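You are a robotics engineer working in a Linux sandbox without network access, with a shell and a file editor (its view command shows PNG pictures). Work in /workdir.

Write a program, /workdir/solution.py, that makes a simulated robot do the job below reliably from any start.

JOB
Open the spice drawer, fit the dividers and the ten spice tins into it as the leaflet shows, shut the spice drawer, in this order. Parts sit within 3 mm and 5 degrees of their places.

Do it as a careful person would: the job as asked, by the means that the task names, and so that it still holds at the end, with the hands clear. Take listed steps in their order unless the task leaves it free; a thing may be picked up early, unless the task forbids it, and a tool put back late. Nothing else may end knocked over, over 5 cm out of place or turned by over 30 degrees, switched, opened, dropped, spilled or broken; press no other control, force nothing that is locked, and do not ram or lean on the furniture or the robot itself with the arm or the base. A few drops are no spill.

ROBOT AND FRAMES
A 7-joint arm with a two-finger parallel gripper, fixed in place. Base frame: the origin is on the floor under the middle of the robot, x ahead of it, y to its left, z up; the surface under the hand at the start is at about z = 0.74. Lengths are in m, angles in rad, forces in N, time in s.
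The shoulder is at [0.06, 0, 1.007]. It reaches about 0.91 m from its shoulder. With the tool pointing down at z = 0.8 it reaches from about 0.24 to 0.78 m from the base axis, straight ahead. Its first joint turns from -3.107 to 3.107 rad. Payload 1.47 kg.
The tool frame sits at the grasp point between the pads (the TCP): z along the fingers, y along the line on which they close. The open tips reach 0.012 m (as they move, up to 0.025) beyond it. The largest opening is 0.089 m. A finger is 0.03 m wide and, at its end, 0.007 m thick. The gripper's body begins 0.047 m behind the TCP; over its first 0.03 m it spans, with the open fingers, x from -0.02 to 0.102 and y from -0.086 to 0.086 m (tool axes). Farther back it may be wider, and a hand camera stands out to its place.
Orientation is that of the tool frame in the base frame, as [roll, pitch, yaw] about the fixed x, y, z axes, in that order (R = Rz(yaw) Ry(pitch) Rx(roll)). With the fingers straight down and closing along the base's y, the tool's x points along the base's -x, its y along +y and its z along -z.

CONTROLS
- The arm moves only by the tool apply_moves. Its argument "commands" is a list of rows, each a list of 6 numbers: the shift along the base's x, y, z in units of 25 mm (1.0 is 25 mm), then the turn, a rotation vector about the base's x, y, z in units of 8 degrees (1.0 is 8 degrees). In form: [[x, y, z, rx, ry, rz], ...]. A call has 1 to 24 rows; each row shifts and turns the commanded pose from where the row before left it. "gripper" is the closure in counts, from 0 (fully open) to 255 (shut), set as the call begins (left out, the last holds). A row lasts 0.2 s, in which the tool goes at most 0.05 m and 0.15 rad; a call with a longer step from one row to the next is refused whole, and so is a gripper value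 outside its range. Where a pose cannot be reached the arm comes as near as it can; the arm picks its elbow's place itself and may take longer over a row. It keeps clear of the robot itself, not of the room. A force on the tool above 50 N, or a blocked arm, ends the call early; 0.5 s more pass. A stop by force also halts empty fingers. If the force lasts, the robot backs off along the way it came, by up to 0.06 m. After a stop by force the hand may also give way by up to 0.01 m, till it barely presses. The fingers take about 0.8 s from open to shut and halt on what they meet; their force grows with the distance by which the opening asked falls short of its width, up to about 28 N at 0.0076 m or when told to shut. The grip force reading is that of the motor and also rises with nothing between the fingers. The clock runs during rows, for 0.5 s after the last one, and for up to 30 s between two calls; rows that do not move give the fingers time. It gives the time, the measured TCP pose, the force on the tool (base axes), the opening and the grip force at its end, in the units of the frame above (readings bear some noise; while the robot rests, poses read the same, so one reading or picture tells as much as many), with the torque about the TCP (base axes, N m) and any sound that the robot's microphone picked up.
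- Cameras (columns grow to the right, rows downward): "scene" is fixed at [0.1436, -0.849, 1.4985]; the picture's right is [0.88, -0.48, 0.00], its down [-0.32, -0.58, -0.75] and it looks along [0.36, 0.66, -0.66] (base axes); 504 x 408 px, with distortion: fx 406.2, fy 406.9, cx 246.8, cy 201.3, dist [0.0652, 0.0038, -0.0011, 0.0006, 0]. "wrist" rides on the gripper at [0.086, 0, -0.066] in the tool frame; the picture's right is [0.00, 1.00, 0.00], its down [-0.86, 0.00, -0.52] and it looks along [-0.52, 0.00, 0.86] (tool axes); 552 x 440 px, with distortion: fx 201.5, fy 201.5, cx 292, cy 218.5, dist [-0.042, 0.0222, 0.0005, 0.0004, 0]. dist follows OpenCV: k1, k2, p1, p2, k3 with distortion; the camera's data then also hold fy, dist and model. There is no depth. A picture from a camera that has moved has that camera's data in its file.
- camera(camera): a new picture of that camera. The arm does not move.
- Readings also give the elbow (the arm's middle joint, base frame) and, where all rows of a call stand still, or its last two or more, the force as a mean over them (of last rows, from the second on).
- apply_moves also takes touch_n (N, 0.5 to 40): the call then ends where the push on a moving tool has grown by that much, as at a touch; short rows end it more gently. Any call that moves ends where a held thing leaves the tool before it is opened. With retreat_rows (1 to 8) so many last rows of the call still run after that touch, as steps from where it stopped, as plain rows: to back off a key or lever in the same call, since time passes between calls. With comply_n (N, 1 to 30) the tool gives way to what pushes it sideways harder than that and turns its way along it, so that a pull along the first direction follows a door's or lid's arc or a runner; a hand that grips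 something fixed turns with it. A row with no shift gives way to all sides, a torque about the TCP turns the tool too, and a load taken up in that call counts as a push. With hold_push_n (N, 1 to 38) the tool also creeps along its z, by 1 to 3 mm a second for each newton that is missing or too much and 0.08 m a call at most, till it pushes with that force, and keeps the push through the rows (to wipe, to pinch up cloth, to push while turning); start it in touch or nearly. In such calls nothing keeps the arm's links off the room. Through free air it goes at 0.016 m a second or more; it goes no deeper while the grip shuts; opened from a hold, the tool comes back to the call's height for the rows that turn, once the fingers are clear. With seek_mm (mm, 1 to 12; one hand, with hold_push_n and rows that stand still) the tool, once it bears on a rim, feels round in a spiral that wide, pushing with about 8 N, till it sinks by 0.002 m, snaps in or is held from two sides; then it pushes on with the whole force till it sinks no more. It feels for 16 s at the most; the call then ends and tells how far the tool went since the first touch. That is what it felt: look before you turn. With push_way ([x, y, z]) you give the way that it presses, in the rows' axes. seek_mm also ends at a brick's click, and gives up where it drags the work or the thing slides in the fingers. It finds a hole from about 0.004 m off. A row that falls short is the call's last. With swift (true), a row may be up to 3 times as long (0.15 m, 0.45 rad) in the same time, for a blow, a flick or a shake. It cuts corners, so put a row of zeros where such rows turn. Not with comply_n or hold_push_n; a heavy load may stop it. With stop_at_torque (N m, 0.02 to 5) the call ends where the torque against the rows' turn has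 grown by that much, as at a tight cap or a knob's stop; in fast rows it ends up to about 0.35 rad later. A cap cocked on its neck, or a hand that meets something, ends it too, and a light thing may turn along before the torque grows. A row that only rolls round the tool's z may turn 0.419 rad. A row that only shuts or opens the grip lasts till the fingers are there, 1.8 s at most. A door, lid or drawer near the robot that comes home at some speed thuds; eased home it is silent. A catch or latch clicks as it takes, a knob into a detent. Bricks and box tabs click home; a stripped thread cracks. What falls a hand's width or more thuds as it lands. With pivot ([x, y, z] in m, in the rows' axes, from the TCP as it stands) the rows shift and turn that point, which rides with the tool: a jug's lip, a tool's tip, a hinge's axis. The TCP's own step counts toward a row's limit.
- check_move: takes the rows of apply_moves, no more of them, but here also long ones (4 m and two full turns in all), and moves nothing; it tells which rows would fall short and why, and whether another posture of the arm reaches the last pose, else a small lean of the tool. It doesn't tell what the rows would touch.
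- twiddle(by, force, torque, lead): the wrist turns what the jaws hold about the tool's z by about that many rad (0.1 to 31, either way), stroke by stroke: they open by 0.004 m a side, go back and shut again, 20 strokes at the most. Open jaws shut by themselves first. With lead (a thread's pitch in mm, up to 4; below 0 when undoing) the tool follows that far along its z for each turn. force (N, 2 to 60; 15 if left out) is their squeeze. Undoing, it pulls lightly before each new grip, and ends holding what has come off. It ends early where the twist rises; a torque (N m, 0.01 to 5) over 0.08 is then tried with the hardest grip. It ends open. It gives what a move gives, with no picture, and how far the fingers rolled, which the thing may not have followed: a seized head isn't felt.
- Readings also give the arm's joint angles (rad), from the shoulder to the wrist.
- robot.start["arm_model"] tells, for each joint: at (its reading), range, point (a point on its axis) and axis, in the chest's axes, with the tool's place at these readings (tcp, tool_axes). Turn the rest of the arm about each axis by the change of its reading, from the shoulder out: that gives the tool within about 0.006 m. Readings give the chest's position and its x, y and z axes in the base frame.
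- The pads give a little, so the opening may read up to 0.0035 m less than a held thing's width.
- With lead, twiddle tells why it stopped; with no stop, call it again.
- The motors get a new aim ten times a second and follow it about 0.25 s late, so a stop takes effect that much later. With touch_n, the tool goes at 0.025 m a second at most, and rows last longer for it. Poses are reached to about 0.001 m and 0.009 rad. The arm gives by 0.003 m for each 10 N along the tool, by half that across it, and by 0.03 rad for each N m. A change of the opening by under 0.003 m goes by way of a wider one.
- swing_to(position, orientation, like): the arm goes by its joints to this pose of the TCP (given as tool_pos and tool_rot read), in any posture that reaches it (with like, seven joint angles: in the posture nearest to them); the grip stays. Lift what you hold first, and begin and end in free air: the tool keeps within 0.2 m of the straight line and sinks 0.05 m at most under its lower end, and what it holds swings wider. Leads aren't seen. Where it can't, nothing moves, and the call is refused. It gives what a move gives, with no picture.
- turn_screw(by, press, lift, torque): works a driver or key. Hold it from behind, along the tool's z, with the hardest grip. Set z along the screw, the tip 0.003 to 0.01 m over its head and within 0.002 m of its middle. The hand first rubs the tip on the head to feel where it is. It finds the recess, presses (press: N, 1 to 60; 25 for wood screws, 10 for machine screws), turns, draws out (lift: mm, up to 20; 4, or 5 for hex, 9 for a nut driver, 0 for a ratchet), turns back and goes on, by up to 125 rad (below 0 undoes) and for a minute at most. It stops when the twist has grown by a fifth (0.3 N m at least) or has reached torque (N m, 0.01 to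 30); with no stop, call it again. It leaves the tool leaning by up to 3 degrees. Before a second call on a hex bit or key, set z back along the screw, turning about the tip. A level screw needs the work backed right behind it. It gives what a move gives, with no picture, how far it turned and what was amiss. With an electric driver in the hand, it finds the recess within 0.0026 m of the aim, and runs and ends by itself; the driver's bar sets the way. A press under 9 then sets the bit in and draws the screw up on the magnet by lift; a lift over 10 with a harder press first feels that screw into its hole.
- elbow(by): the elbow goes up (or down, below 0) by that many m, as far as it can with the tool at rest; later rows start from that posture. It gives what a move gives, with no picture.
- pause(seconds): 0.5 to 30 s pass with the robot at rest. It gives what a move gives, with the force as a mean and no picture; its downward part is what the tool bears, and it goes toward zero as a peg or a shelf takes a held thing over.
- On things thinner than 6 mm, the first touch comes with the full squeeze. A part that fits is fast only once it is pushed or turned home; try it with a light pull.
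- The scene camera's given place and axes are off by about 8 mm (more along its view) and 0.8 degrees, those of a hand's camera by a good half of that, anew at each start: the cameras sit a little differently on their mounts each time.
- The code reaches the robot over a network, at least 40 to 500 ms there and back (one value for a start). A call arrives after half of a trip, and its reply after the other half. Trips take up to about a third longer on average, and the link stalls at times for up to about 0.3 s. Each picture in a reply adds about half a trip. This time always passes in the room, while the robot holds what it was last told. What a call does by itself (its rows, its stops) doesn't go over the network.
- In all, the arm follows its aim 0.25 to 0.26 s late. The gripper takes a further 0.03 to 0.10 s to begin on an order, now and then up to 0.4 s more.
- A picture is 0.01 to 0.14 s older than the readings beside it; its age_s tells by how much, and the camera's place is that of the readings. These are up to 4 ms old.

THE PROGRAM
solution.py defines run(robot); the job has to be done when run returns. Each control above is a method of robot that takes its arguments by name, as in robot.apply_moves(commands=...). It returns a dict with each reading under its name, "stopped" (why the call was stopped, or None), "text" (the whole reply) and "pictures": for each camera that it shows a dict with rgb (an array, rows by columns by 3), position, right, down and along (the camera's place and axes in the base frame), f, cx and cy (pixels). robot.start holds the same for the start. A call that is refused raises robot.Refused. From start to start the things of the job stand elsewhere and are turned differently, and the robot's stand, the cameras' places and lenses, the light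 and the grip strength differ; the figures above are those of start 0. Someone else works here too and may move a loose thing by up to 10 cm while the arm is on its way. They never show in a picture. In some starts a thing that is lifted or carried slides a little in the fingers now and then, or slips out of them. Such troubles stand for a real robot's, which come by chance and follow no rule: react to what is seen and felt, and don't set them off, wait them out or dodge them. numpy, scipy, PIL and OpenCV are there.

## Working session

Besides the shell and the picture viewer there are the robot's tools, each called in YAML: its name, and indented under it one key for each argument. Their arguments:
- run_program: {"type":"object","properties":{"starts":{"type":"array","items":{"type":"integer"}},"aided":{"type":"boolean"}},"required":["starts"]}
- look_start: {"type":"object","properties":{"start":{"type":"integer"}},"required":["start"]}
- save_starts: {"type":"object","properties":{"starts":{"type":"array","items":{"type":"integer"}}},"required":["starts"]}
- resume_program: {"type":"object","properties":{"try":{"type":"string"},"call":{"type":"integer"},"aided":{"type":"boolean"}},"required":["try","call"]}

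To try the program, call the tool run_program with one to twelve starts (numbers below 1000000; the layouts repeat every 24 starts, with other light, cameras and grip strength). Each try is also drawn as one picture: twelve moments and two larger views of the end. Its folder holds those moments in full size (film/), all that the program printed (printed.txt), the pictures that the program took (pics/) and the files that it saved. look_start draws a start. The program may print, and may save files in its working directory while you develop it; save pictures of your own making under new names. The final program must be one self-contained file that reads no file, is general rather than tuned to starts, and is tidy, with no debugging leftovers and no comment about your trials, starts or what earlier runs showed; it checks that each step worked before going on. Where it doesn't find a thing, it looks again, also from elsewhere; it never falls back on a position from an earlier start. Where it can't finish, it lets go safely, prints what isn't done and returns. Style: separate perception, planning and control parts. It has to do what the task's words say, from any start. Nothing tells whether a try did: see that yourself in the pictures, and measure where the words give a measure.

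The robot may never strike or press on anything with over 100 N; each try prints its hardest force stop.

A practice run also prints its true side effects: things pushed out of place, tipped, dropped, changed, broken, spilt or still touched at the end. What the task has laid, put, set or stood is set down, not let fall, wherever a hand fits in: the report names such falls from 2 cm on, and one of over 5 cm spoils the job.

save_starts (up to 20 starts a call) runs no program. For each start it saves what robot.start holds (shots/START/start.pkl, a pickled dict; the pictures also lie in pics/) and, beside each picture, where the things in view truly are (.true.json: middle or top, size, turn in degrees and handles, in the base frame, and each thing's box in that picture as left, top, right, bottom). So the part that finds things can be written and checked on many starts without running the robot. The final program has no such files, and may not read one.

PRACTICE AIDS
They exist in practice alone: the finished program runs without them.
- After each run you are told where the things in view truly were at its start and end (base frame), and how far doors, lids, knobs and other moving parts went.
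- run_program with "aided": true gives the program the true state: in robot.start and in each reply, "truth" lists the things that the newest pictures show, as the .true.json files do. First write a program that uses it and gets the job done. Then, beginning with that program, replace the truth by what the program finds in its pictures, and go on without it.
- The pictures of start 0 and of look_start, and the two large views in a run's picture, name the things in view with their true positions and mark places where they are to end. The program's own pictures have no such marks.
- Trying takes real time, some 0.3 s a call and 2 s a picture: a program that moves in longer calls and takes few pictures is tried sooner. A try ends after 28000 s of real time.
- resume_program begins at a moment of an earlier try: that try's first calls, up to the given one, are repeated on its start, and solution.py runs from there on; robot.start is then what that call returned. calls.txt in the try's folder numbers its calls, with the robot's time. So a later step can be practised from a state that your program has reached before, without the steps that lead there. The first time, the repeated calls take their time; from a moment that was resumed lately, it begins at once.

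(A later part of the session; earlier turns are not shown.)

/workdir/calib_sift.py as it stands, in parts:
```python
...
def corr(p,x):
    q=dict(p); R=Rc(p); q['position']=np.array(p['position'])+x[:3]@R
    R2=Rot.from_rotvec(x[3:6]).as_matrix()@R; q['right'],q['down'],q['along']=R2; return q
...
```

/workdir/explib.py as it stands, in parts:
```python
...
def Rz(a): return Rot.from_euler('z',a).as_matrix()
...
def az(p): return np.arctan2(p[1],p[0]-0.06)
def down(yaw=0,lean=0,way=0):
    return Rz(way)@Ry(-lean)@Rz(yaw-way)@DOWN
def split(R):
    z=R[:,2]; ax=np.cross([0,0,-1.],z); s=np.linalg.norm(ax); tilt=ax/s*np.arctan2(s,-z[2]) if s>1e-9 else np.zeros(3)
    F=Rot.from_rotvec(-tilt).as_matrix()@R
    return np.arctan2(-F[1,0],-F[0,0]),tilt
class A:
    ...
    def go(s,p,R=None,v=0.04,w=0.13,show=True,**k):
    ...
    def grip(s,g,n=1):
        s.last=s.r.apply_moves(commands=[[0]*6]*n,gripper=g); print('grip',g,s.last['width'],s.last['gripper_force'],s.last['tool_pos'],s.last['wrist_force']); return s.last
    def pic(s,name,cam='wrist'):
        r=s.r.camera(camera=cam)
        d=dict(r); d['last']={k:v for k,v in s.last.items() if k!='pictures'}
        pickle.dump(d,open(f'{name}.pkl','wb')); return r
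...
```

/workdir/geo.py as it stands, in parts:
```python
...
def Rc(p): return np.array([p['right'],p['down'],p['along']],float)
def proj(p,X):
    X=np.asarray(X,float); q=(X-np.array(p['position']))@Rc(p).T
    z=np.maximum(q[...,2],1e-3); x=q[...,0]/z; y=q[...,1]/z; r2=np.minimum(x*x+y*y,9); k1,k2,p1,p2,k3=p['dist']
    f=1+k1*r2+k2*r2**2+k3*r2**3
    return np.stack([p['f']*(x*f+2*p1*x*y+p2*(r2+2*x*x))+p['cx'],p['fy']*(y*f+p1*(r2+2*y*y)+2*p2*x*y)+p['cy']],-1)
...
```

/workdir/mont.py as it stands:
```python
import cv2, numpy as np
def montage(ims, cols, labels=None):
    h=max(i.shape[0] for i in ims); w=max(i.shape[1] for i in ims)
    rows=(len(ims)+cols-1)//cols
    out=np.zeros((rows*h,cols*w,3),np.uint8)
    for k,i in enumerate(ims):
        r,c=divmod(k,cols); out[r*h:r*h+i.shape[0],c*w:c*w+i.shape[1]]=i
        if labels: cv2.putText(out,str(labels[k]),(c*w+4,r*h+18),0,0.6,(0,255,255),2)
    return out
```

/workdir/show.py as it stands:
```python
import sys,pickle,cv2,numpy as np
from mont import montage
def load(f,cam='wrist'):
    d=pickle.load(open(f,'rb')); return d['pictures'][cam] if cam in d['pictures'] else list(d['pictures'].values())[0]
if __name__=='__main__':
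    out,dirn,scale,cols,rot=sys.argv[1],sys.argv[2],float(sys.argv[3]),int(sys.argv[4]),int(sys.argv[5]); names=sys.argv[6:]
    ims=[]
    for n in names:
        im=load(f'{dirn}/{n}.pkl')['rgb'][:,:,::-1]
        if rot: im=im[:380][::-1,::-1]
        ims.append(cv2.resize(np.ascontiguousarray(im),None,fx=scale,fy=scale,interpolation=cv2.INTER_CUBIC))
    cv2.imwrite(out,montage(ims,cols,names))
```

View /workdir/pics/a.png

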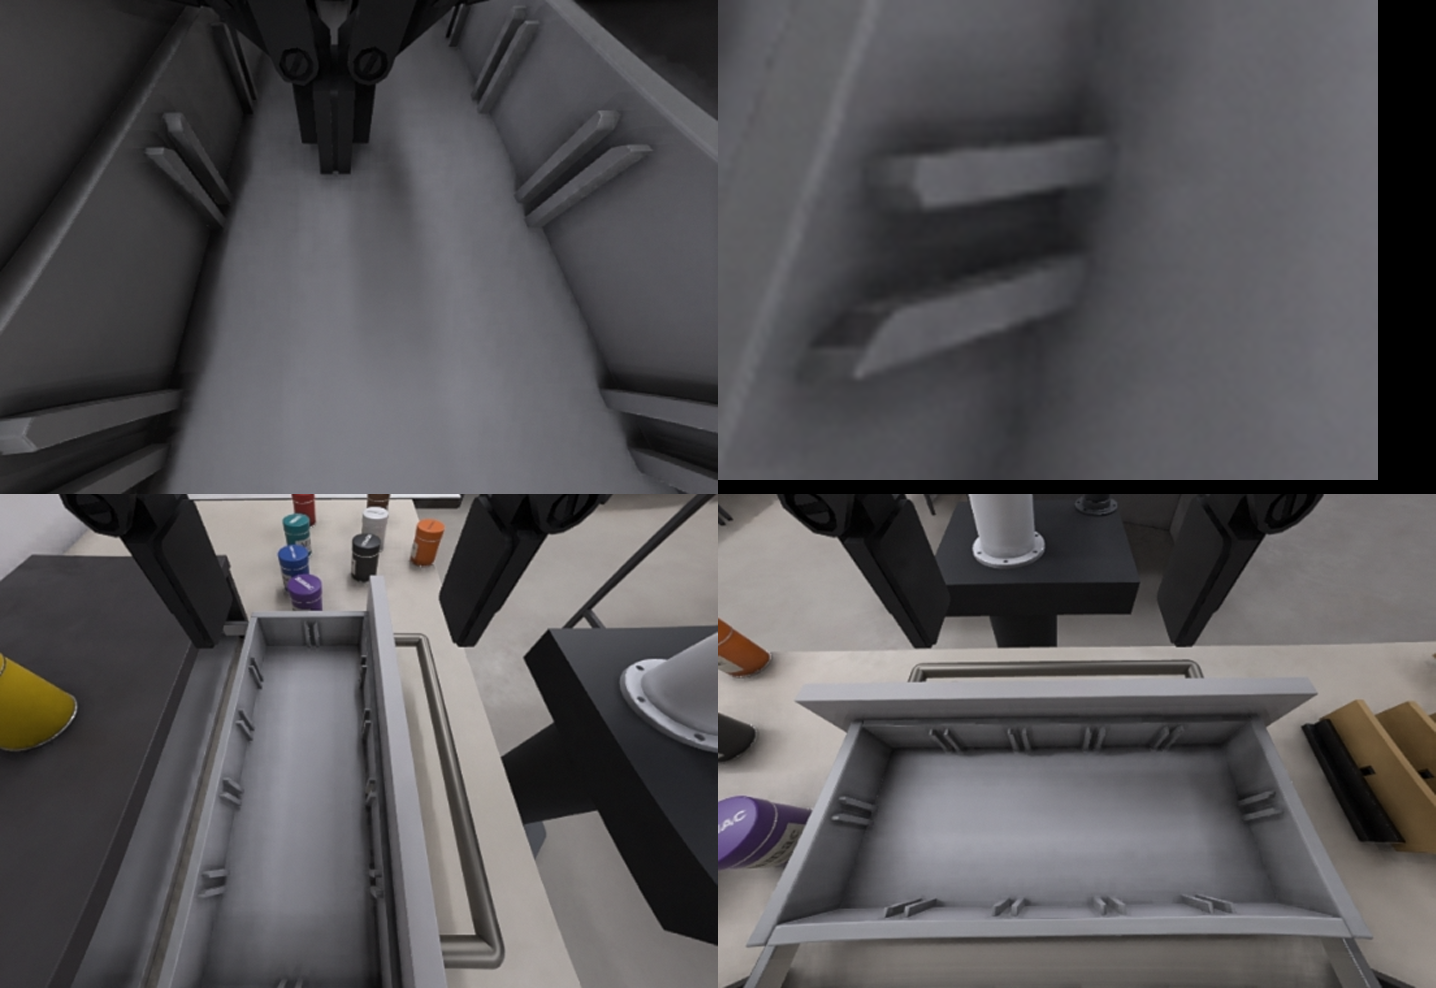

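```bash
mkdir -p /workdir/src; cd /workdir; cat > dimfit.py <<'E'
import numpy as np, cv2, pickle
from scipy.spatial.transform import Rotation as Rot
from scipy.optimize import least_squares
from scipy import ndimage
from geo import *
from show import load
from calib_sift import corr
np.set_printoptions(suppress=True,precision=2,linewidth=200)
def blocked(c,P,boxes,eps=0.0012):
    d=P-c; out=np.zeros(len(P),bool)
    for lo,hi in boxes:
        a=(np.array(lo)+eps*0.3-c)/(d+1e-12); b=(np.array(hi)-eps*0.3-c)/(d+1e-12)
        t0=np.minimum(a,b).max(1); t1=np.maximum(a,b).min(1)
        out|=(t0<t1)&(t0<1)&(t1>0)
    return out
def gmask(p):
    g=cv2.GaussianBlur(p['rgb'].astype(np.float32).mean(2),(0,0),1)
    m=np.zeros(g.shape,np.uint8)
    f=p['f']/201.5
    for s in (-1,1):
        poly=np.array([(62,25),(105,25),(145,95),(300,190),(300,260),(0,260),(0,135),(85,135),(55,70)])*f*[s,1]+[p['cx'],p['cy']]
        cv2.fillPoly(m,[poly.astype(np.int32)],1)
    m[:3]=1;m[:,:3]=1;m[:,-3:]=1
    return m
def sample(segs,ns):
    P=[];T=[]
    for (a,b),n in zip(segs,ns):
        a=np.array(a,float);b=np.array(b,float); t=(np.arange(n)+.5)/n
        P.append(a+t[:,None]*(b-a)); T.append(np.tile((b-a)/np.linalg.norm(b-a),(n,1)))
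    return np.vstack(P),np.vstack(T)
def measure(p,img,uv,n,reach):
    s=np.arange(-reach-1,reach+1.01,0.25); t=np.c_[-n[:,1],n[:,0]]; prof=0
    for k in (-1.5,-.5,.5,1.5):
        q=(uv[:,None]+s[None,:,None]*n[:,None]+k*t[:,None]).astype(np.float32)
        prof=prof+cv2.remap(img,q[...,0],q[...,1],cv2.INTER_CUBIC)/4
    g=np.linalg.norm(ndimage.gaussian_filter1d(prof,2.5,axis=1,order=1,mode='nearest'),axis=2)*4
    i=(g*np.exp(-.5*(s/reach)**2))[:,3:-3].argmax(1)+3; r=np.arange(len(uv))
    for _ in range(3): i=np.clip(i+(g[r,i+1]>g[r,i]).astype(int)-(g[r,i-1]>g[r,i]),2,len(s)-3)
    a,b,c=g[r,i-1],g[r,i],g[r,i+1]
    return s[i]+0.25*np.clip(.5*(a-c)/(a-2*b+c-1e-9),-1,1),b,(b>=a)&(b>=c)
def fit(P,model,D,free,cam=np.zeros(6),reaches=(6,4,3,2,2),step=0.004,camfree=True,thr=4):
    D=dict(D); segs,_=model(D); ns=[max(2,int(np.linalg.norm(np.subtract(a,b))/step)) for a,b in segs]; eid=np.repeat(np.arange(len(ns)),ns)
    x=np.r_[cam,[D[k] for k in free]]; x0=x.copy()
    for reach in reaches:
        segs,boxes=model(D); X,T=sample(segs,ns); O=[]
        for p in P:
            q=corr(p,x); uv=proj(q,X); tt=proj(q,X+T*1e-3)-uv; tt/=np.linalg.norm(tt,axis=1)[:,None]+1e-12; n=np.c_[-tt[:,1],tt[:,0]]
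            c=(X-q['position'])@Rc(q).T
            ok=(c[:,2]>0.02)&(np.hypot(c[:,0],c[:,1])<1.9*c[:,2])&(uv[:,0]>0)&(uv[:,0]<551)&(uv[:,1]>0)&(uv[:,1]<439)&~blocked(q['position'],X,boxes)
            m=gmask(p); ok[ok]=m[uv[ok,1].astype(int),uv[ok,0].astype(int)]==0
            i=np.flatnonzero(ok)
            if len(i)==0: continue
            s,g,pk=measure(p,p['rgb'].astype(np.float32),uv[i],n[i],reach); k=(g>thr)&pk
            O.append((p,i[k],uv[i][k]+s[k,None]*n[i][k],n[i][k]))
        def res(x):
            d=dict(D); d.update(zip(free,x[6:])); X,_=sample(model(d)[0],ns)
            return np.r_[np.concatenate([((proj(corr(p,x),X[i])-uv)*n).sum(1) for p,i,uv,n in O]),(x-x0)[:6]*(30 if camfree else 1e6),(x-x0)[6:]*30]
        x=least_squares(res,x,loss='cauchy',f_scale=reach/5,x_scale=1e-3).x; D.update(zip(free,x[6:]))
    r=res(x)[:-len(x)]; e=np.concatenate([eid[i] for p,i,uv,n in O])
    print('cam',x[:6]*1e3,'n',len(r),'med',np.median(abs(r))); print({k:round(float(D[k])*1e3,1) for k in free})
    return D,x[:6],O,(r,e)
def draw(p,cam,segs,boxes,scale=2.5):
    im=cv2.resize(np.ascontiguousarray(p['rgb'][:,:,::-1]),None,fx=scale,fy=scale,interpolation=cv2.INTER_CUBIC); q=corr(p,cam)
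    X,_=sample(segs,[max(2,int(np.linalg.norm(np.subtract(a,b))/0.003)) for a,b in segs]); X=X[~blocked(q['position'],X,boxes)&(((X-q['position'])@q['along'])>0.02)]
    for u in (proj(q,X)+.5)*scale-.5:
        if abs(u).max()<3000: cv2.circle(im,(int(round(u[0])),int(round(u[1]))),0,(0,255,0),-1)
    return im[:int(380*scale)][::-1,::-1]
E
python -c "
from dimfit import *
from mont import montage
N=['o%d'%i for i in range(11)]
P=[load(f'runs/005_start22/{n}.pkl') for n in N]
P=P[1:]
D=dict(pf=.043,pb=.059,pw=.19,pz=.836,ib=.187,ob=.195,iw=.1575,ow=.1655,wz=.81,cf=.218,cb=.42,cw=.203,cz=.854,ct=.012,y0=0.,ty=0,tx=0,wf=.064)
def model(D):
    g=type('o',(),D); h=np.array([0.556-0.175,0.08,0])
    S=[((g.pf,-g.pw,g.pz),(g.pf,g.pw,g.pz)),((g.pb,-g.pw,g.pz),(g.pb,g.pw,g.pz)),((g.ib,-g.iw,g.wz),(g.ib,g.iw,g.wz)),((g.ob,-g.iw,g.wz),(g.ob,g.iw,g.wz)),((g.cf,-g.cw,g.cz),(g.cf,g.cw,g.cz)),((g.cb,-g.cw,g.cz),(g.cb,g.cw,g.cz))]
    for s in (-1,1):
        S+=[((g.pf,s*g.pw,g.pz),(g.pb,s*g.pw,g.pz)),((g.wf,s*g.iw,g.wz),(g.ib,s*g.iw,g.wz)),((g.wf,s*g.ow,g.wz),(g.ob,s*g.ow,g.wz)),((g.cf,s*g.cw,g.cz),(g.cb,s*g.cw,g.cz))]
    B=[((g.pf,-g.pw,.75),(g.pb,g.pw,g.pz)),((g.cf,-g.cw,.84),(g.cb,g.cw,g.cz))]
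    h=h+[0,g.y0,0]
    return [(h+a,h+b) for a,b in S],[(h+a,h+b) for a,b in B]
D,cam,O,(r,e)=fit(P,model,D,['pf','pb','pw','pz','ib','ob','iw','ow','wz','cf','cb','cw','y0'],np.array([-2.1,-.26,7,5.19,-7.34,-10])*1e-3,reaches=(6,5,4,3,2,2,1.5))
for k in np.unique(e): print(k,(e==k).sum(),np.round(np.median(abs(r[e==k])),2),end=' | ')
cv2.imwrite('pics/a.png',montage([draw(P[i],cam,*model(D),scale=1.8) for i in [0,3,5,8]],2))
pickle.dump((D,cam),open('fit22.pkl','wb'))
"
```

```text
cam [-0.84  0.19  6.31  4.7  -4.07 -4.72] n 3101 med 0.2094115228362805
{'pf': 42.6, 'pb': 57.8, 'pw': 189.6, 'pz': 838.2, 'ib': 186.0, 'ob': 193.7, 'iw': 157.3, 'ow': 167.2, 'wz': 808.2, 'cf': 215.1, 'cb': 426.9, 'cw': 205.3, 'y0': -0.7}
0 535 0.23 | 1 602 0.19 | 2 444 0.18 | 3 413 0.15 | 4 274 0.16 | 5 40 0.08 | 6 12 0.44 | 7 134 0.23 | 8 142 0.22 | 9 45 0.17 | 10 20 0.36 | 11 201 0.52 | 12 197 0.25 | 13 42 0.44 | 
```

View /workdir/pics/a.png

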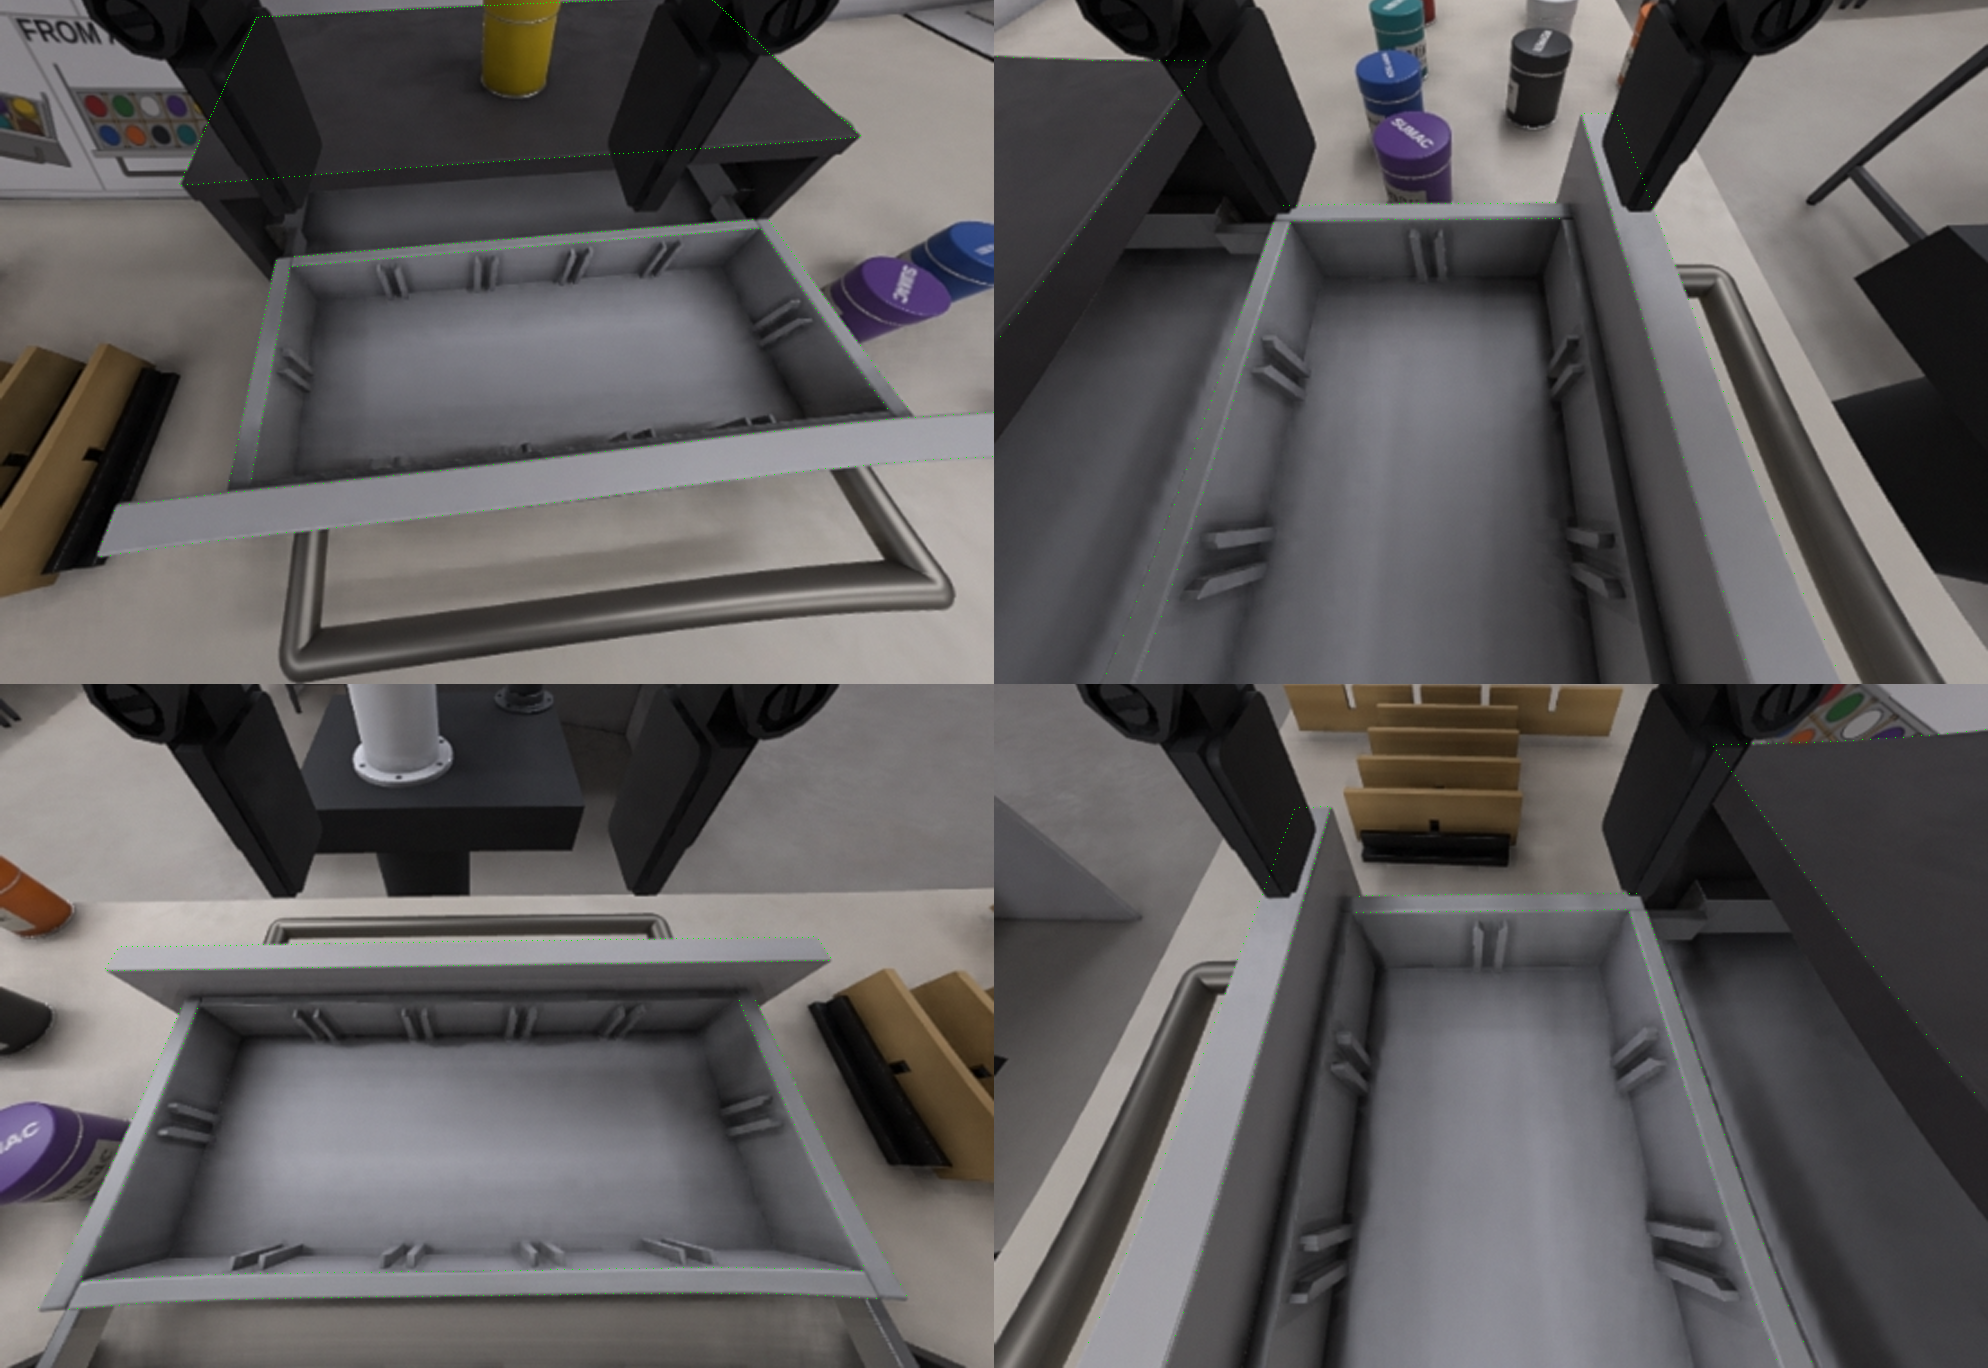

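```bash
cd /workdir; cat explib.py > solution.py; cat >> solution.py <<'E'
def settle(a,p,R=None,tol=0.0005,n=5,**k):
    a.go(p,R,show=False,**k)
    for i in range(n):
        er=Rot.from_matrix(a.R@a.goal.T).as_rotvec()
        if np.linalg.norm((a.p-p)[:2])<tol and np.linalg.norm(er)<0.005: break
        a.go(p,a.goal if np.linalg.norm(er)>0.004 else a.R,show=False); a.goal=R if R is not None else a.goal
    print('settle',i,np.round((a.p-p)*1e3,1),np.round(np.degrees(Rot.from_matrix(a.R@a.goal.T).as_rotvec()),2),'elbow',a.last['elbow'],np.round(a.last['joint angles'],2))
def cnt(w): return int(round((0.0893-w)/0.000353))
def run(robot):
    a=A(robot)
    T={t['name']:t for t in robot.start['truth']}
    shorts=sorted({tuple(t['centre']) for t in robot.start['truth'] if t['name']=='short divider'},key=lambda c:-np.linalg.norm(np.subtract(c,T['long divider']['centre'])))
    d=T['spice drawer']; h=np.array(d['handles'][0]); ax=-np.array(d['axis']); ax/=np.linalg.norm(ax); yaw=np.arctan2(ax[1],ax[0]); M=Rz(yaw)
    W=lambda x,y,z: np.r_[(h+M@np.array([x,y,0]))[:2],z]
    def tr(n,near=True):
        L=[t for t in a.last['truth'] if n in t['name']]; L.sort(key=lambda t:np.linalg.norm(a.p-t['centre']))
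        if L: t=L[0]; print('   truth',t['name'],t['centre'],t.get('yaw'),t.get('tilt'),t.get('foot_top_z'),'rel',np.round((t['centre']-a.p)*1e3,1),'F',a.last['wrist_force'],'T',a.last['wrist_torque'])
    for n,t in T.items():
        if n.endswith('tin'):
            q=M.T@(np.array(t['centre'])-h)
            if abs(q[1])<0.22 and q[0]>-0.22:
                c=np.array(t['centre'])
                a.go([c[0],c[1],0.87],down(yaw+np.pi),gripper=40)
                settle(a,[c[0],c[1],0.805]); a.grip(255)
                a.go([c[0],c[1],0.94]); a.go(W(0.14,-0.15,0.94)); a.go(W(0.14,-0.15,0.88),v=0.01,touch_n=4); t['centre']=list(a.p-[0,0,0.035]); a.grip(40); a.go(a.p+[0,0,0.08])
    a.go(W(-0.03,0,0.95),down(yaw-np.pi/2),gripper=150)
    g=W(0,0,0.812)
    settle(a,W(0,0,0.86),down(yaw-np.pi/2)); a.go(g,touch_n=4); a.grip(255)
    a.go(g-ax*0.165); a.go(g-ax*0.19,v=0.002,touch_n=4); a.grip(150); a.go(a.p+[0,0,0.1])
    h=h-ax*0.175
    L=T['long divider']; v=np.subtract(L['centre'],shorts[0]); ry=np.arctan2(v[1],v[0])-np.pi/2
    for i,(c,y) in enumerate(zip([L['centre']]+shorts[::-1],[0,-0.0963,-0.0321,0.0321,0.0963])):
        c=np.array(c); R=down(ry+np.pi)
        a.go([c[0],c[1],0.92],R,gripper=cnt(0.03)); a.pic(f'a{i}')
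        settle(a,[c[0],c[1],0.83],R); a.pic(f'b{i}')
        a.go([c[0],c[1],0.797],touch_n=4); settle(a,[c[0],c[1],0.797],R); a.grip(255); a.pic(f'c{i}'); tr('divider'); dz=a.p[2]-0.748
        a.go([c[0],c[1],0.83],v=0.01); a.go([c[0],c[1],0.91]); a.pic(f'd{i}'); tr('divider')
        R=down(yaw+np.pi/2) if i==0 else down(yaw+np.pi)
        a.go(W(0.1245,y,0.91),R); a.pic(f'e{i}'); tr('divider')
        settle(a,W(0.1245,y,0.813+dz),R); a.pic(f'f{i}'); a.pic(f'fs{i}','scene'); tr('divider')
        for z in [0.805,0.797,0.785,0.772,0.759]:
            a.go(W(0.1245,y,z+dz),v=0.002,touch_n=4); tr('divider')
            if a.last['stopped']: break
        a.pic(f'g{i}'); a.grip(cnt(0.02)); a.go(a.p+[0,0,0.1]); a.pic(f'h{i}'); tr('divider')
    names='paprika,basil,salt,sumac,curry,poppy seed,turmeric,pepper,mint,cinnamon'.split(',')
    for i,n in enumerate(names):
        c=np.array(T[n+' tin']['centre']); R=down(az(c)+np.pi); top=c[2]+0.03
        a.go([c[0],c[1],0.97],R,gripper=cnt(0.066)); a.go([c[0],c[1],top+0.07]); a.pic(f'ta{i}')
        settle(a,[c[0],c[1],top+0.01],R); a.pic(f'tb{i}'); a.grip(255); tr(n); dz=a.p[2]-top+0.06
        a.go([c[0],c[1],0.96]); a.pic(f'tc{i}'); tr(n)
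        x=0.1245+(0.03225 if i<5 else -0.03225); y=(2-i%5)*0.0642; R=down(yaw+np.pi)
        a.go(W(x,y,0.96),R); settle(a,W(x,y,0.825+dz),R); a.pic(f'td{i}'); tr(n); settle(a,W(x,y,0.768+dz),R); a.go(W(x,y,0.758+dz),v=0.002,touch_n=3); tr(n)
        a.grip(cnt(0.054)); a.go(a.p+[0,0,0.12]); a.pic(f'te{i}'); tr(n)
    a.go(W(0.1245,0,0.98),down(yaw+np.pi),gripper=0); a.pic('end')
E
```

```text
(no output)
```

run_program:
  starts: [22]
  aided: true

```text
start 22: the program ran to its end; ended at 510 s after 478 calls; force stops 1, the hardest at 50 N; side effects: spice turmeric on the floor; spice cinnamon on the floor; picture: runs/006_start22/film.png
truly, at the start (base frame, m): spice drawer middle [0.648, 0.08, 0.781], slid to 0.0 (shut 0.0, open 0.175); long divider middle [0.484, 0.528, 0.768], turned -4.0 degrees; short divider middle [0.482, 0.486, 0.768], turned -4.0 degrees; short divider middle [0.479, 0.444, 0.768], turned -4.0 degrees; short divider middle [0.476, 0.402, 0.768], turned -4.0 degrees; short divider middle [0.474, 0.36, 0.768], turned -4.0 degrees; paprika tin middle [0.542, -0.45, 0.77], turned 34.0 degrees; basil tin middle [0.682, -0.206, 0.77], turned 97.0 degrees; salt tin middle [0.409, -0.353, 0.77], turned 158.0 degrees; sumac tin middle [0.519, -0.151, 0.77], turned 132.0 degrees; curry tin middle [0.38, -0.052, 0.77], turned 116.0 degrees; poppy seed tin middle [0.541, -0.227, 0.77], turned 105.0 degrees; turmeric tin middle [0.321, -0.308, 0.77], turned 62.0 degrees; pepper tin middle [0.43, -0.261, 0.77], turned 68.0 degrees; mint tin middle [0.545, -0.33, 0.77], turned -120.0 degrees; cinnamon tin middle [0.393, -0.456, 0.77], turned -66.0 degrees
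truly, at the end (base frame, m): spice drawer middle [0.648, 0.08, 0.781], slid to -0.0 (shut 0.0, open 0.175); long divider middle [0.529, 0.081, 0.743], turned -89.0 degrees; short divider middle [0.511, -0.017, 0.749], turned 6.0 degrees; short divider middle [0.487, 0.008, 0.752], turned -7.0 degrees; short divider middle [0.475, 0.086, 0.747], turned 14.0 degrees; short divider middle [0.47, 0.169, 0.747], turned -4.0 degrees; paprika tin middle [0.585, -0.382, 0.77], turned 26.0 degrees; basil tin middle [0.481, 0.131, 0.766], turned 91.0 degrees; salt tin middle [0.523, 0.049, 0.769], turned 75.0 degrees; sumac tin middle [0.508, -0.179, 0.763], turned 112.0 degrees; curry tin middle [0.48, -0.079, 0.762], turned 113.0 degrees; poppy seed tin middle [0.483, 0.222, 0.77], turned 131.0 degrees; turmeric tin middle [0.356, 0.351, 0.023], turned 143.0 degrees; pepper tin middle [0.463, 0.087, 0.779], turned 99.0 degrees; mint tin middle [0.454, 0.039, 0.778], turned -111.0 degrees; cinnamon tin middle [0.301, -0.08, 0.023], turned 106.0 degrees
truly, parts that move: spice drawer slides from 0 (shut) to 175 (open) mm: 0 at the start, 0 to 0 on the way, -0 at the end
h mint tin [0.473, 0.016, 0.788] -85.0 0 [0.757, 0.818] rel [ -0.2  -0.2 -39. ] F [0.4, 1.2, -0.1] T [0.01, 0.02, 0.0]
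grip 100 0.0544 0.2 [0.4733, 0.0162, 0.8272] [0.2, 0.3, -0.4]
go [0.4733 0.0162 0.9472] err [-1.  -0.5 -0.6] [-0.03 -0.11 -0.  ]  F [-0.4, 0.5, -0.6] w 0.0544 q [0.01 0.02 0.   0.04]
   truth mint tin [0.463, 0.032, 0.777] -98.0 21 [0.739, 0.815] rel [  -9.3   16.3 -169.6] F [-0.4, 0.5, -0.6] T [0.03, 0.01, 0.0]
go [ 0.393 -0.456  0.97 ] err [-0.6  1.   1.9] [ 0.33 -0.16 -0.06]  F [0.0, 0.0, -0.2] w 0.0662 q [-0.54 -0.48  0.17 -0.11]
go [ 0.393 -0.456  0.87 ] err [ 2.8  0.3 -1.2] [-0.12  0.17  0.06]  F [0.0, 0.0, 1.9] w 0.0662 q [-0.55 -0.44  0.23 -0.14]
settle 1 [0.4 0.  1.2] [-0.21  0.1   0.06] elbow [0.2103, -0.1226, 1.2324] [-0.57  0.54 -0.41  1.82  0.28  0.83 -0.18]
grip 255 0.0457 25.4 [0.3933, -0.4561, 0.8113] [0.8, -1.0, 1.0]
   truth cinnamon tin [0.393, -0.456, 0.77] -66.0 0 [0.74, 0.8] rel [ -0.3   0.1 -41.3] F [0.8, -1.0, 1.0] T [0.01, -0.03, 0.01]
go [ 0.393 -0.456  0.96 ] err [-0.9  2.2  0.3] [ 0.19 -0.26  0.06]  F [-0.9, -0.7, -0.4] w 0.0457 q [-0.54 -0.47  0.18 -0.12]
   truth cinnamon tin [0.392, -0.454, 0.919] -66.0 0 [0.889, 0.95] rel [ -0.1  -0.2 -41.3] F [-0.9, -0.7, -0.4] T [-0.02, 0.04, -0.04]
go [ 0.4733 -0.0484  0.96  ] err [ 1.6 -3.1 -0.5] [-0.09  0.11  0.  ]  F [0.7, -0.5, 0.1] w 0.0446 q [-0.06 -0.06 -0.01 -0.11]
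settle 4 [-0.9 -0.  -0.8] [-0.09 -0.11 -0.11] elbow [0.0882, -0.008, 1.3029] [-0.05 -0.09 -0.06  2.36 -0.01  0.87 -0.11]
   truth cinnamon tin [0.472, -0.048, 0.848] -9.0 1 [0.818, 0.879] rel [ -0.4   0.4 -47.5] F [-1.1, 0.4, -1.0] T [0.02, 0.0, 0.0]
settle 4 [-1.3 -0.6  1.1] [ 0.49 -0.17 -0.23] elbow [0.1174, -0.006, 1.2998] [-0.06  0.02 -0.06  2.42  0.02  0.7  -0.13]
go [ 0.4733 -0.0484  0.8293] err [ 0.  -0.5  3.2] [-0.09  0.11 -0.17] stopped in row 6: the force on the tool  F [-0.1, -0.7, 0.7] w 0.0447 q [-0.05 -0.06  0.   -0.11]
   truth cinnamon tin [0.475, -0.049, 0.815] -9.0 4 [0.784, 0.847] rel [  1.7  -0.1 -17.5] F [-0.1, -0.7, 0.7] T [-0.02, -0.01, 0.0]
grip 100 0.054 0.1 [0.4733, -0.0488, 0.8325] [0.4, -0.6, 0.1]
go [ 0.4733 -0.0488  0.9525] err [ 1.8 -1.9 -1.4] [-0.09 -0.29 -0.29]  F [-0.1, 0.5, 0.1] w 0.054 q [-0.06 -0.06 -0.01 -0.11]
   truth cinnamon tin [0.291, -0.104, 0.762] -158.0 93 [0.729, 0.795] rel [-184.1  -53.3 -189.1] F [-0.1, 0.5, 0.1] T [-0.02, 0.03, -0.01]
go [0.5055 0.08   0.98  ] err [-5.1 -0.1 -1.1] [-0.02  0.23  0.  ]  F [0.3, -0.4, 0.4] w 0.0886 q [0.08 0.1  0.01 0.17]
```

```bash
cd /workdir; R=$(ls -d runs/* | tail -1); cut -c1-150 $R/printed.txt | sed -n 9,82p | sed 's/ w 0.*//; s/the force on the tool//'
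```

```text
go [0.526 0.08  0.95 ] err [-1.5 -0.2 -1.9] [-0.11 -0.09 -0.1 ]  F [-0.1, -1.2, -0.2]
settle 4 [ 0.4  0.3 -0.1] [-0.17  0.21  0.01] elbow [0.1814, 0.004, 1.2809] [-0.02  0.25  0.19  2.06 -0.07  0.84 -1.36]
go [0.556 0.08  0.812] err [-0.2  1.2 18.6] [-0.17 -0.09  0.01] stopped in row 2:   F [-0.6, 0.6, 0.5]
grip 255 0.0 20.5 [0.5558, 0.0812, 0.8307] [0.0, 0.3, 0.4]
go [0.391 0.08  0.812] err [-0.3 -2.2  0.3] [-0.17 -0.21  0.01]  F [-0.5, -0.1, -0.5]
go [0.366 0.08  0.812] err [ 0.5  0.8 -0.7] [0.17 0.26 0.01]  F [0.4, 0.2, -0.8]
grip 150 0.0368 0.1 [0.3666, 0.0808, 0.8113] [-0.3, -0.4, 0.2]
go [0.3666 0.0808 0.9113] err [-0.6 -1.2 -0.7] [ 0.29 -0.21 -0.1 ]  F [0.8, -0.1, 0.1]
go [0.484 0.528 0.92 ] err [-1.   4.5 -0.7] [ 0.03  0.11 -0.32]  F [1.0, -0.5, 0.3]
settle 3 [ 0.2 -0.1  0.1] [-0.08  0.23  0.03] elbow [0.2538, 0.1754, 1.1431] [ 0.65  0.92  0.41  1.12 -0.35  1.17  1.12]
go [0.484 0.528 0.797] err [ 0.6  0.6 -0.8] [-0.5  -0.09  0.03]  F [-0.3, -0.6, 0.1]
settle 4 [-0.3  0.1  0.2] [ 0.21 -0.01  0.03] elbow [0.2601, 0.1783, 1.1361] [ 0.65  0.96  0.4   1.16 -0.36  1.09  1.13]
grip 255 0.0058 24.4 [0.4839, 0.528, 0.7971] [0.1, -0.5, -0.7]
   truth long divider [0.484, 0.528, 0.768] -3.0 0 [0.748, 0.788] rel [  0.1   0.  -29.1] F [0.1, -0.5, -0.7] T [0.01, -0.01, 0.01]
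go [0.484 0.528 0.83 ] err [-0.6 -0.4 -1.3] [ 0.21 -0.01  0.03]  F [-0.5, -0.7, -0.7]
go [0.484 0.528 0.91 ] err [-0.3 -0.2  1. ] [-0.5  -0.09  0.03]  F [-0.7, -0.5, -1.4]
   truth long divider [0.484, 0.527, 0.882] -3.0 1 [0.862, 0.902] rel [  0.3  -0.8 -29. ] F [-0.7, -0.5, -1.4] T [0.01, -0.04, 0.0]
go [0.5055 0.08   0.91  ] err [-0.6 -0.6 -3.1] [-0.23 -0.09 -0.18]  F [-0.8, -0.6, -0.7]
   truth long divider [0.505, 0.079, 0.878] -90.0 0 [0.857, 0.898] rel [  0.1  -0.4 -28.9] F [-0.8, -0.6, -0.7] T [-0.01, -0.02, -0.01]
settle 1 [-0.3  0.3  1.3] [ 0.11 -0.21 -0.07] elbow [0.1368, 0.0107, 1.2928] [ 0.09  0.09  0.09  2.26 -0.01  0.79  1.76]
   truth long divider [0.505, 0.08, 0.834] -90.0 0 [0.814, 0.854] rel [ -0.2  -0.3 -29.4] F [0.6, 1.4, -0.6] T [-0.04, -0.03, 0.02]
go [0.5055 0.08   0.8541] err [-0.9  3.2 -1. ] [ 0.11 -0.09 -0.07]  F [-0.1, -1.7, -0.6]
   truth long divider [0.505, 0.083, 0.824] -90.0 0 [0.804, 0.844] rel [  0.4  -0.2 -29.1] F [-0.1, -1.7, -0.6] T [-0.02, 0.01, 0.0]
go [0.5055 0.08   0.8461] err [-0.5 -0.5 -0.3] [ 0.11 -0.09 -0.07]  F [0.4, 0.4, -1.0]
   truth long divider [0.505, 0.079, 0.817] -90.0 0 [0.797, 0.837] rel [  0.   -0.5 -28.8] F [0.4, 0.4, -1.0] T [0.02, 0.03, 0.0]
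go [0.5055 0.08   0.8341] err [0.6 0.6 0.1] [-0.29  0.21 -0.13]  F [-0.5, 0.6, -0.9]
   truth long divider [0.506, 0.08, 0.805] -90.0 0 [0.785, 0.826] rel [ -0.1  -0.6 -29.2] F [-0.5, 0.6, -0.9] T [0.01, 0.0, -0.01]
go [0.5055 0.08   0.8211] err [-0.   0.2  1.7] [ 0.   -0.09  0.5 ]  F [0.7, 0.3, -0.7]
   truth long divider [0.506, 0.08, 0.794] -90.0 0 [0.774, 0.814] rel [  0.5  -0.2 -28.8] F [0.7, 0.3, -0.7] T [0.0, 0.03, 0.03]
go [0.5055 0.08   0.8081] err [0.6 0.8 0.1] [ 0.    0.03 -0.01]  F [-0.6, -0.3, -0.3]
   truth long divider [0.506, 0.08, 0.779] -90.0 0 [0.759, 0.799] rel [ -0.1  -0.8 -29.2] F [-0.6, -0.3, -0.3] T [0.03, -0.01, 0.01]
grip 196 0.0207 0.1 [0.5062, 0.0809, 0.8086] [-0.4, 0.6, -1.0]
go [0.5062 0.0809 0.9086] err [0.6 0.  0.4] [-0.   -0.09 -0.01]  F [0.3, -0.1, -0.4]
   truth long divider [0.506, 0.08, 0.76] -90.0 0 [0.74, 0.78] rel [  -0.8   -0.9 -149. ] F [0.3, -0.1, -0.4] T [0.01, 0.01, 0.01]
go [0.482 0.486 0.92 ] err [-1.6 -0.8 -0.8] [-0.48  0.14 -0.09]  F [0.9, 0.4, -0.2]
settle 4 [0.4 0.2 0.1] [ 0.21  0.1  -0.09] elbow [0.2528, 0.1457, 1.1816] [ 0.56  0.78  0.42  1.38 -0.33  1.05  1.1 ]
go [0.482 0.486 0.797] err [ 1.   1.8 -0.3] [-0.11 -0.28 -0.09]  F [0.2, 0.6, 0.3]
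settle 4 [-0.3 -0.4  0.3] [-0.38  0.02 -0.09] elbow [0.2573, 0.1529, 1.1705] [ 0.58  0.83  0.39  1.39 -0.35  1.    1.11]
grip 255 0.0061 25.6 [0.4821, 0.4856, 0.7976] [0.3, 0.4, -0.6]
   truth short divider [0.482, 0.486, 0.768] -4.0 0 [0.748, 0.788] rel [ -0.1   0.4 -29.6] F [0.3, 0.4, -0.6] T [-0.02, -0.02, -0.01]
go [0.482 0.486 0.83 ] err [-0.1  0.  -1.2] [0.03 0.11 0.03]  F [-0.3, 0.0, -0.2]
go [0.482 0.486 0.91 ] err [-0.5  1.7  0. ] [ 0.09 -0.01  0.03]  F [-0.6, -0.5, -0.2]
   truth short divider [0.481, 0.488, 0.878] -3.0 0 [0.858, 0.898] rel [ -0.5   0.3 -32. ] F [-0.6, -0.5, -0.2] T [0.02, -0.02, 0.03]
go [ 0.5055 -0.0163  0.91  ] err [ 0.2 -3.2 -2.6] [ 0.02 -0.11 -0.17]  F [0.1, -0.9, 0.0]
   truth short divider [0.505, -0.02, 0.875] 0.0 0 [0.855, 0.895] rel [ -0.7  -0.5 -32.4] F [0.1, -0.9, 0.0] T [-0.01, -0.04, 0.05]
settle 4 [-0.2  1.   0.2] [ 0.02  0.11 -0.17] elbow [0.1322, -0.0063, 1.295] [-0.19  0.07  0.16  2.28 -0.02  0.79 -0.02]
   truth short divider [0.505, -0.015, 0.83] 0.0 0 [0.81, 0.85] rel [ -0.3   0.3 -32.8] F [-0.2, -0.5, -1.3] T [0.01, 0.0, -0.03]
go [ 0.5055 -0.0163  0.8546] err [-1.2 -0.5  3.3] [ 0.03  0.11 -0.29] stopped in row 5:   F [-0.1, -0.2, -0.1]
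   truth short divider [0.504, -0.017, 0.825] 0.0 0 [0.805, 0.845] rel [ -0.3  -0.2 -32.9] F [-0.1, -0.2, -0.1] T [-0.01, -0.03, -0.01]
grip 196 0.0207 0.0 [0.5045, -0.0168, 0.8579] [1.1, 0.1, -0.1]
go [ 0.5045 -0.0168  0.9579] err [-2.1  0.8 -0.7] [ 0.38 -0.11  0.23]  F [0.1, -0.4, -0.6]
   truth short divider [0.511, -0.006, 0.749] 15.0 90 [0.746, 0.752] rel [   8.6   10.  -208.2] F [0.1, -0.4, -0.6] T [0.04, -0.01, -0.01]
go [0.479 0.444 0.92 ] err [ 2.  -2.3 -2.9] [ 0.02 -0.    0.2 ]  F [-0.2, 0.0, -0.1]
settle 1 [-0.4  0.1  0.1] [-0.09  0.01  0.03] elbow [0.2452, 0.1183, 1.2038] [ 0.47  0.66  0.44  1.57 -0.33  0.98  1.07]
go [0.479 0.444 0.797] err [-1.7 -0.2 -1.7] [-0.09  0.01  0.08]  F [-1.1, -0.3, -0.3]
settle 4 [ 0.1 -0.9 -0.6] [-0.09  0.01  0.08] elbow [0.2543, 0.1269, 1.1951] [ 0.48  0.71  0.42  1.59 -0.35  0.91  1.08]
grip 255 0.0061 24.9 [0.4791, 0.4433, 0.7965] [0.4, 0.2, -0.2]
   truth short divider [0.479, 0.443, 0.768] -3.0 0 [0.748, 0.788] rel [ -0.1  -0.3 -28.5] F [0.4, 0.2, -0.2] T [-0.03, 0.01, -0.01]
go [0.479 0.444 0.83 ] err [ 0.8  0.5 -0.4] [-0.21  0.01  0.08]  F [-0.4, 0.4, -0.6]
go [0.479 0.444 0.91 ] err [-0.5  0.4 -0.8] [-0.03  0.   -0.26]  F [0.4, 0.7, -0.6]
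   truth short divider [0.478, 0.444, 0.881] -4.0 0 [0.861, 0.901] rel [ -0.5  -0.4 -28.2] F [0.4, 0.7, -0.6] T [0.01, 0.01, -0.03]
go [0.5055 0.0479 0.91  ] err [-1.5  1.5  1.7] [0.03 0.11 0.11]  F [0.3, 0.3, 0.3]
   truth short divider [0.504, 0.049, 0.883] 0.0 0 [0.863, 0.903] rel [  0.   -0.4 -28.7] F [0.3, 0.3, 0.3] T [0.01, 0.02, -0.01]
settle 4 [-0.3 -0.6  0.1] [ 0.09 -0.23  0.  ] elbow [0.1336, 0.003, 1.2982] [-0.1   0.08  0.21  2.28 -0.02  0.78  0.12]
   truth short divider [0.505, 0.047, 0.833] 0.0 0 [0.813, 0.853] rel [ -0.2  -0.3 -28.6] F [-0.8, 0.1, -0.2] T [0.02, 0.0, 0.01]
go [0.5055 0.0479 0.8535] err [ 0.1 -0.1  0.7] [-0.32  0.11  0.  ] stopped in row 5:   F [0.3, -0.7, -0.2]
   truth short divider [0.505, 0.048, 0.826] 0.0 0 [0.805, 0.846] rel [ -0.6   0.2 -28.2] F [0.3, -0.7, -0.2] T [0.0, -0.03, 0.0]
grip 196 0.0208 0.0 [0.5056, 0.0477, 0.8542] [0.4, -0.5, 0.7]
go [0.5056 0.0477 0.9542] err [-1.2 -1.6 -0.8] [ 0.09 -0.    0.  ]  F [0.7, 1.0, 1.0]
   truth short divider [0.513, 0.048, 0.794] 0.0 42 [0.739, 0.85] rel [   8.6    1.9 -159.4] F [0.7, 1.0, 1.0] T [-0.01, 0.01, -0.01]
go [0.476 0.402 0.92 ] err [-0.2  0.9  1.8] [ 0.22  0.16 -0.15]  F [0.2, 0.6, 0.7]
settle 4 [1.  0.9 0.8] [-0.1  -0.22  0.03] elbow [0.2301, 0.0998, 1.2326] [ 0.42  0.56  0.41  1.74 -0.27  0.9   1.  ]
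go [0.476 0.402 0.797] err [-1.5  0.5 -1. ] [-0.06  0.46  0.03]  F [0.1, 0.2, 0.0]
settle 1 [ 0.3 -0.2  0.7] [-0.03 -0.17  0.03] elbow [0.24, 0.1061, 1.2194] [ 0.44  0.6   0.38  1.76 -0.3   0.83  1.02]
```

```bash
cd /workdir; R=runs/006_start22; grep -E 'truth|^grip|stopped' $R/printed.txt | sed -n 42,150p | awk '/^grip/{printf "\n[g %s w %s] ",$2,$3;next} /truth/{s=$0; sub(/.*rel/,"",s); sub(/F.*/,"",s); gsub(/ +/," ",s); t=$0; sub(/^[^]]*\] /,"",t); split(t,u," "); printf "%s t%s;",s,u[2]; next} {printf " STOP "}' | cut -c1-260; echo; tail -5 $R/calls.txt | cut -c1-200; python show.py pics/a.png $R 1.15 3 1 b0 d0 f0 b1 d1 ta0 tb0 tc0 end
```

```text
 [ 0. 0.1 -30. ]  t0; STOP  [ 0.1 -0.2 -30.1]  t0;
[g 196 w 0.0208]  [ 8.6 0.9 -159.2]  t44;
[g 255 w 0.0061]  [ -1.2 0.2 -28.6]  t0; [ -1.4 0.5 -28.6]  t0; [ -1.2 0. -28.7]  t0; [ -1.1 -0.4 -28.4]  t0; [ -1.4 0.3 -29.1]  t0; STOP  [ -1.6 0.3 -28.1]  t0;
[g 196 w 0.021]  [ 9.8 3.1 -158.9]  t44;
[g 255 w 0.0]  [ 42.9 68. -39.9]  t0; [ 44.1 68.6 -191.3]  t0; [ 47. -590. -125.]  t0; [ 47. -590.4 -58.6]  t0;
[g 100 w 0.0537]  [ 44. -591.2 -177.8]  t0;
[g 255 w 0.0452]  [ -0.4 0. -39.7]  t0; [ 0. 0.3 -39.3]  t0; [ -0.1 0.4 -39.7]  t0; STOP  [ -9.4 0.5 -14.2]  t49;
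[g 100 w 0.0542]  [ -53.2 -28.5 -193. ]  t97;
[g 255 w 0.0454]  [ 0.4 0. -39.9]  t0; [ 0.5 -0.5 -39.4]  t1; [ 1.4 -0.4 -40.2]  t1; STOP  [ -8.2 -0.3 -13.7]  t49;
[g 100 w 0.0538]  [ -28.1 -29.6 -184.1]  t93;
[g 255 w 0.0454]  [ 0. -0.1 -40.1]  t0; [ -1. -0.4 -42.7]  t0; [ -0.4 0.3 -42.3]  t0; STOP  [ -8.6 0. -14.5]  t53;
[g 100 w 0.054]  [ -26.7 -212.8 -193.6]  t90;
[g 255 w 0.0453]  [ -0.4 0.3 -39.2]  t0; [ 0.1 0.2 -39.2]  t0; [ 0.2 -0.2 -39. ]  t0; STOP  [ -7.4 -0.2 -13.6]  t47;
[g 100 w 0.0537]  [ -68. -21.1 -197.3]  t90;
[g 255 w 0.0452]  [ 4.8 -2.8 -39.6]  t0; [ 5.7 -1.8 -39.3]  t0; [ 5. 0.4 -40.1]  t0; [ 5.6 0.2 -39.4]  t0;
[g 100 w 0.0545]  [ 7.5 2.7 -178.7]  t0;
[g 255 w 0.0452]  [ -0.8 0.1 -39.2]  t0; [ -1. 0.7 -39.4]  t0; [ -0.6 0.2 -38.9]  t0; STOP  [ -1.2 -0.4 -19.4]  t7;
[g 100 w 0.054]  [-104.4 28.6 -194.6]  t90;
[g 255 w 0.0451]  [ 0.4 -0.5 -39.6]  t0; [ 0.6 0. -39. ]  t0; [ 0.5 0.2 -39.4]  t0; [ -1.3 0.4 -35.7]  t4;
[g 100 w 0.0541]  [ -7.9 0.4 -168.7]  t4;
[g 255 w 0.0452]  [ 0.4 0.7 -39.4]  t0; [ -0.3 0. -39.9]  t0; [ -0.6 0.3 -39.3]  t0; [ -0.2 -0.2 -39. ]  t0;
[g 100 w 0.0544]  [ -9.3 16.3 -169.6]  t21;
[g 255 w 0.0457]  [ -0.3 0.1 -41.3]  t0; [ -0.1 -0.2 -41.3]  t0; [ -0.4 0.4 -47.5]  t1; STOP  [ 1.7 -0.1 -17.5]  t4;
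[g 100 w 0.054]  [-184.1 -53.3 -189.1]  t93;

474 506.6 s apply_moves
475 508.0 s apply_moves
476 508.2 s camera
477 509.7 s apply_moves
478 509.8 s camera
```

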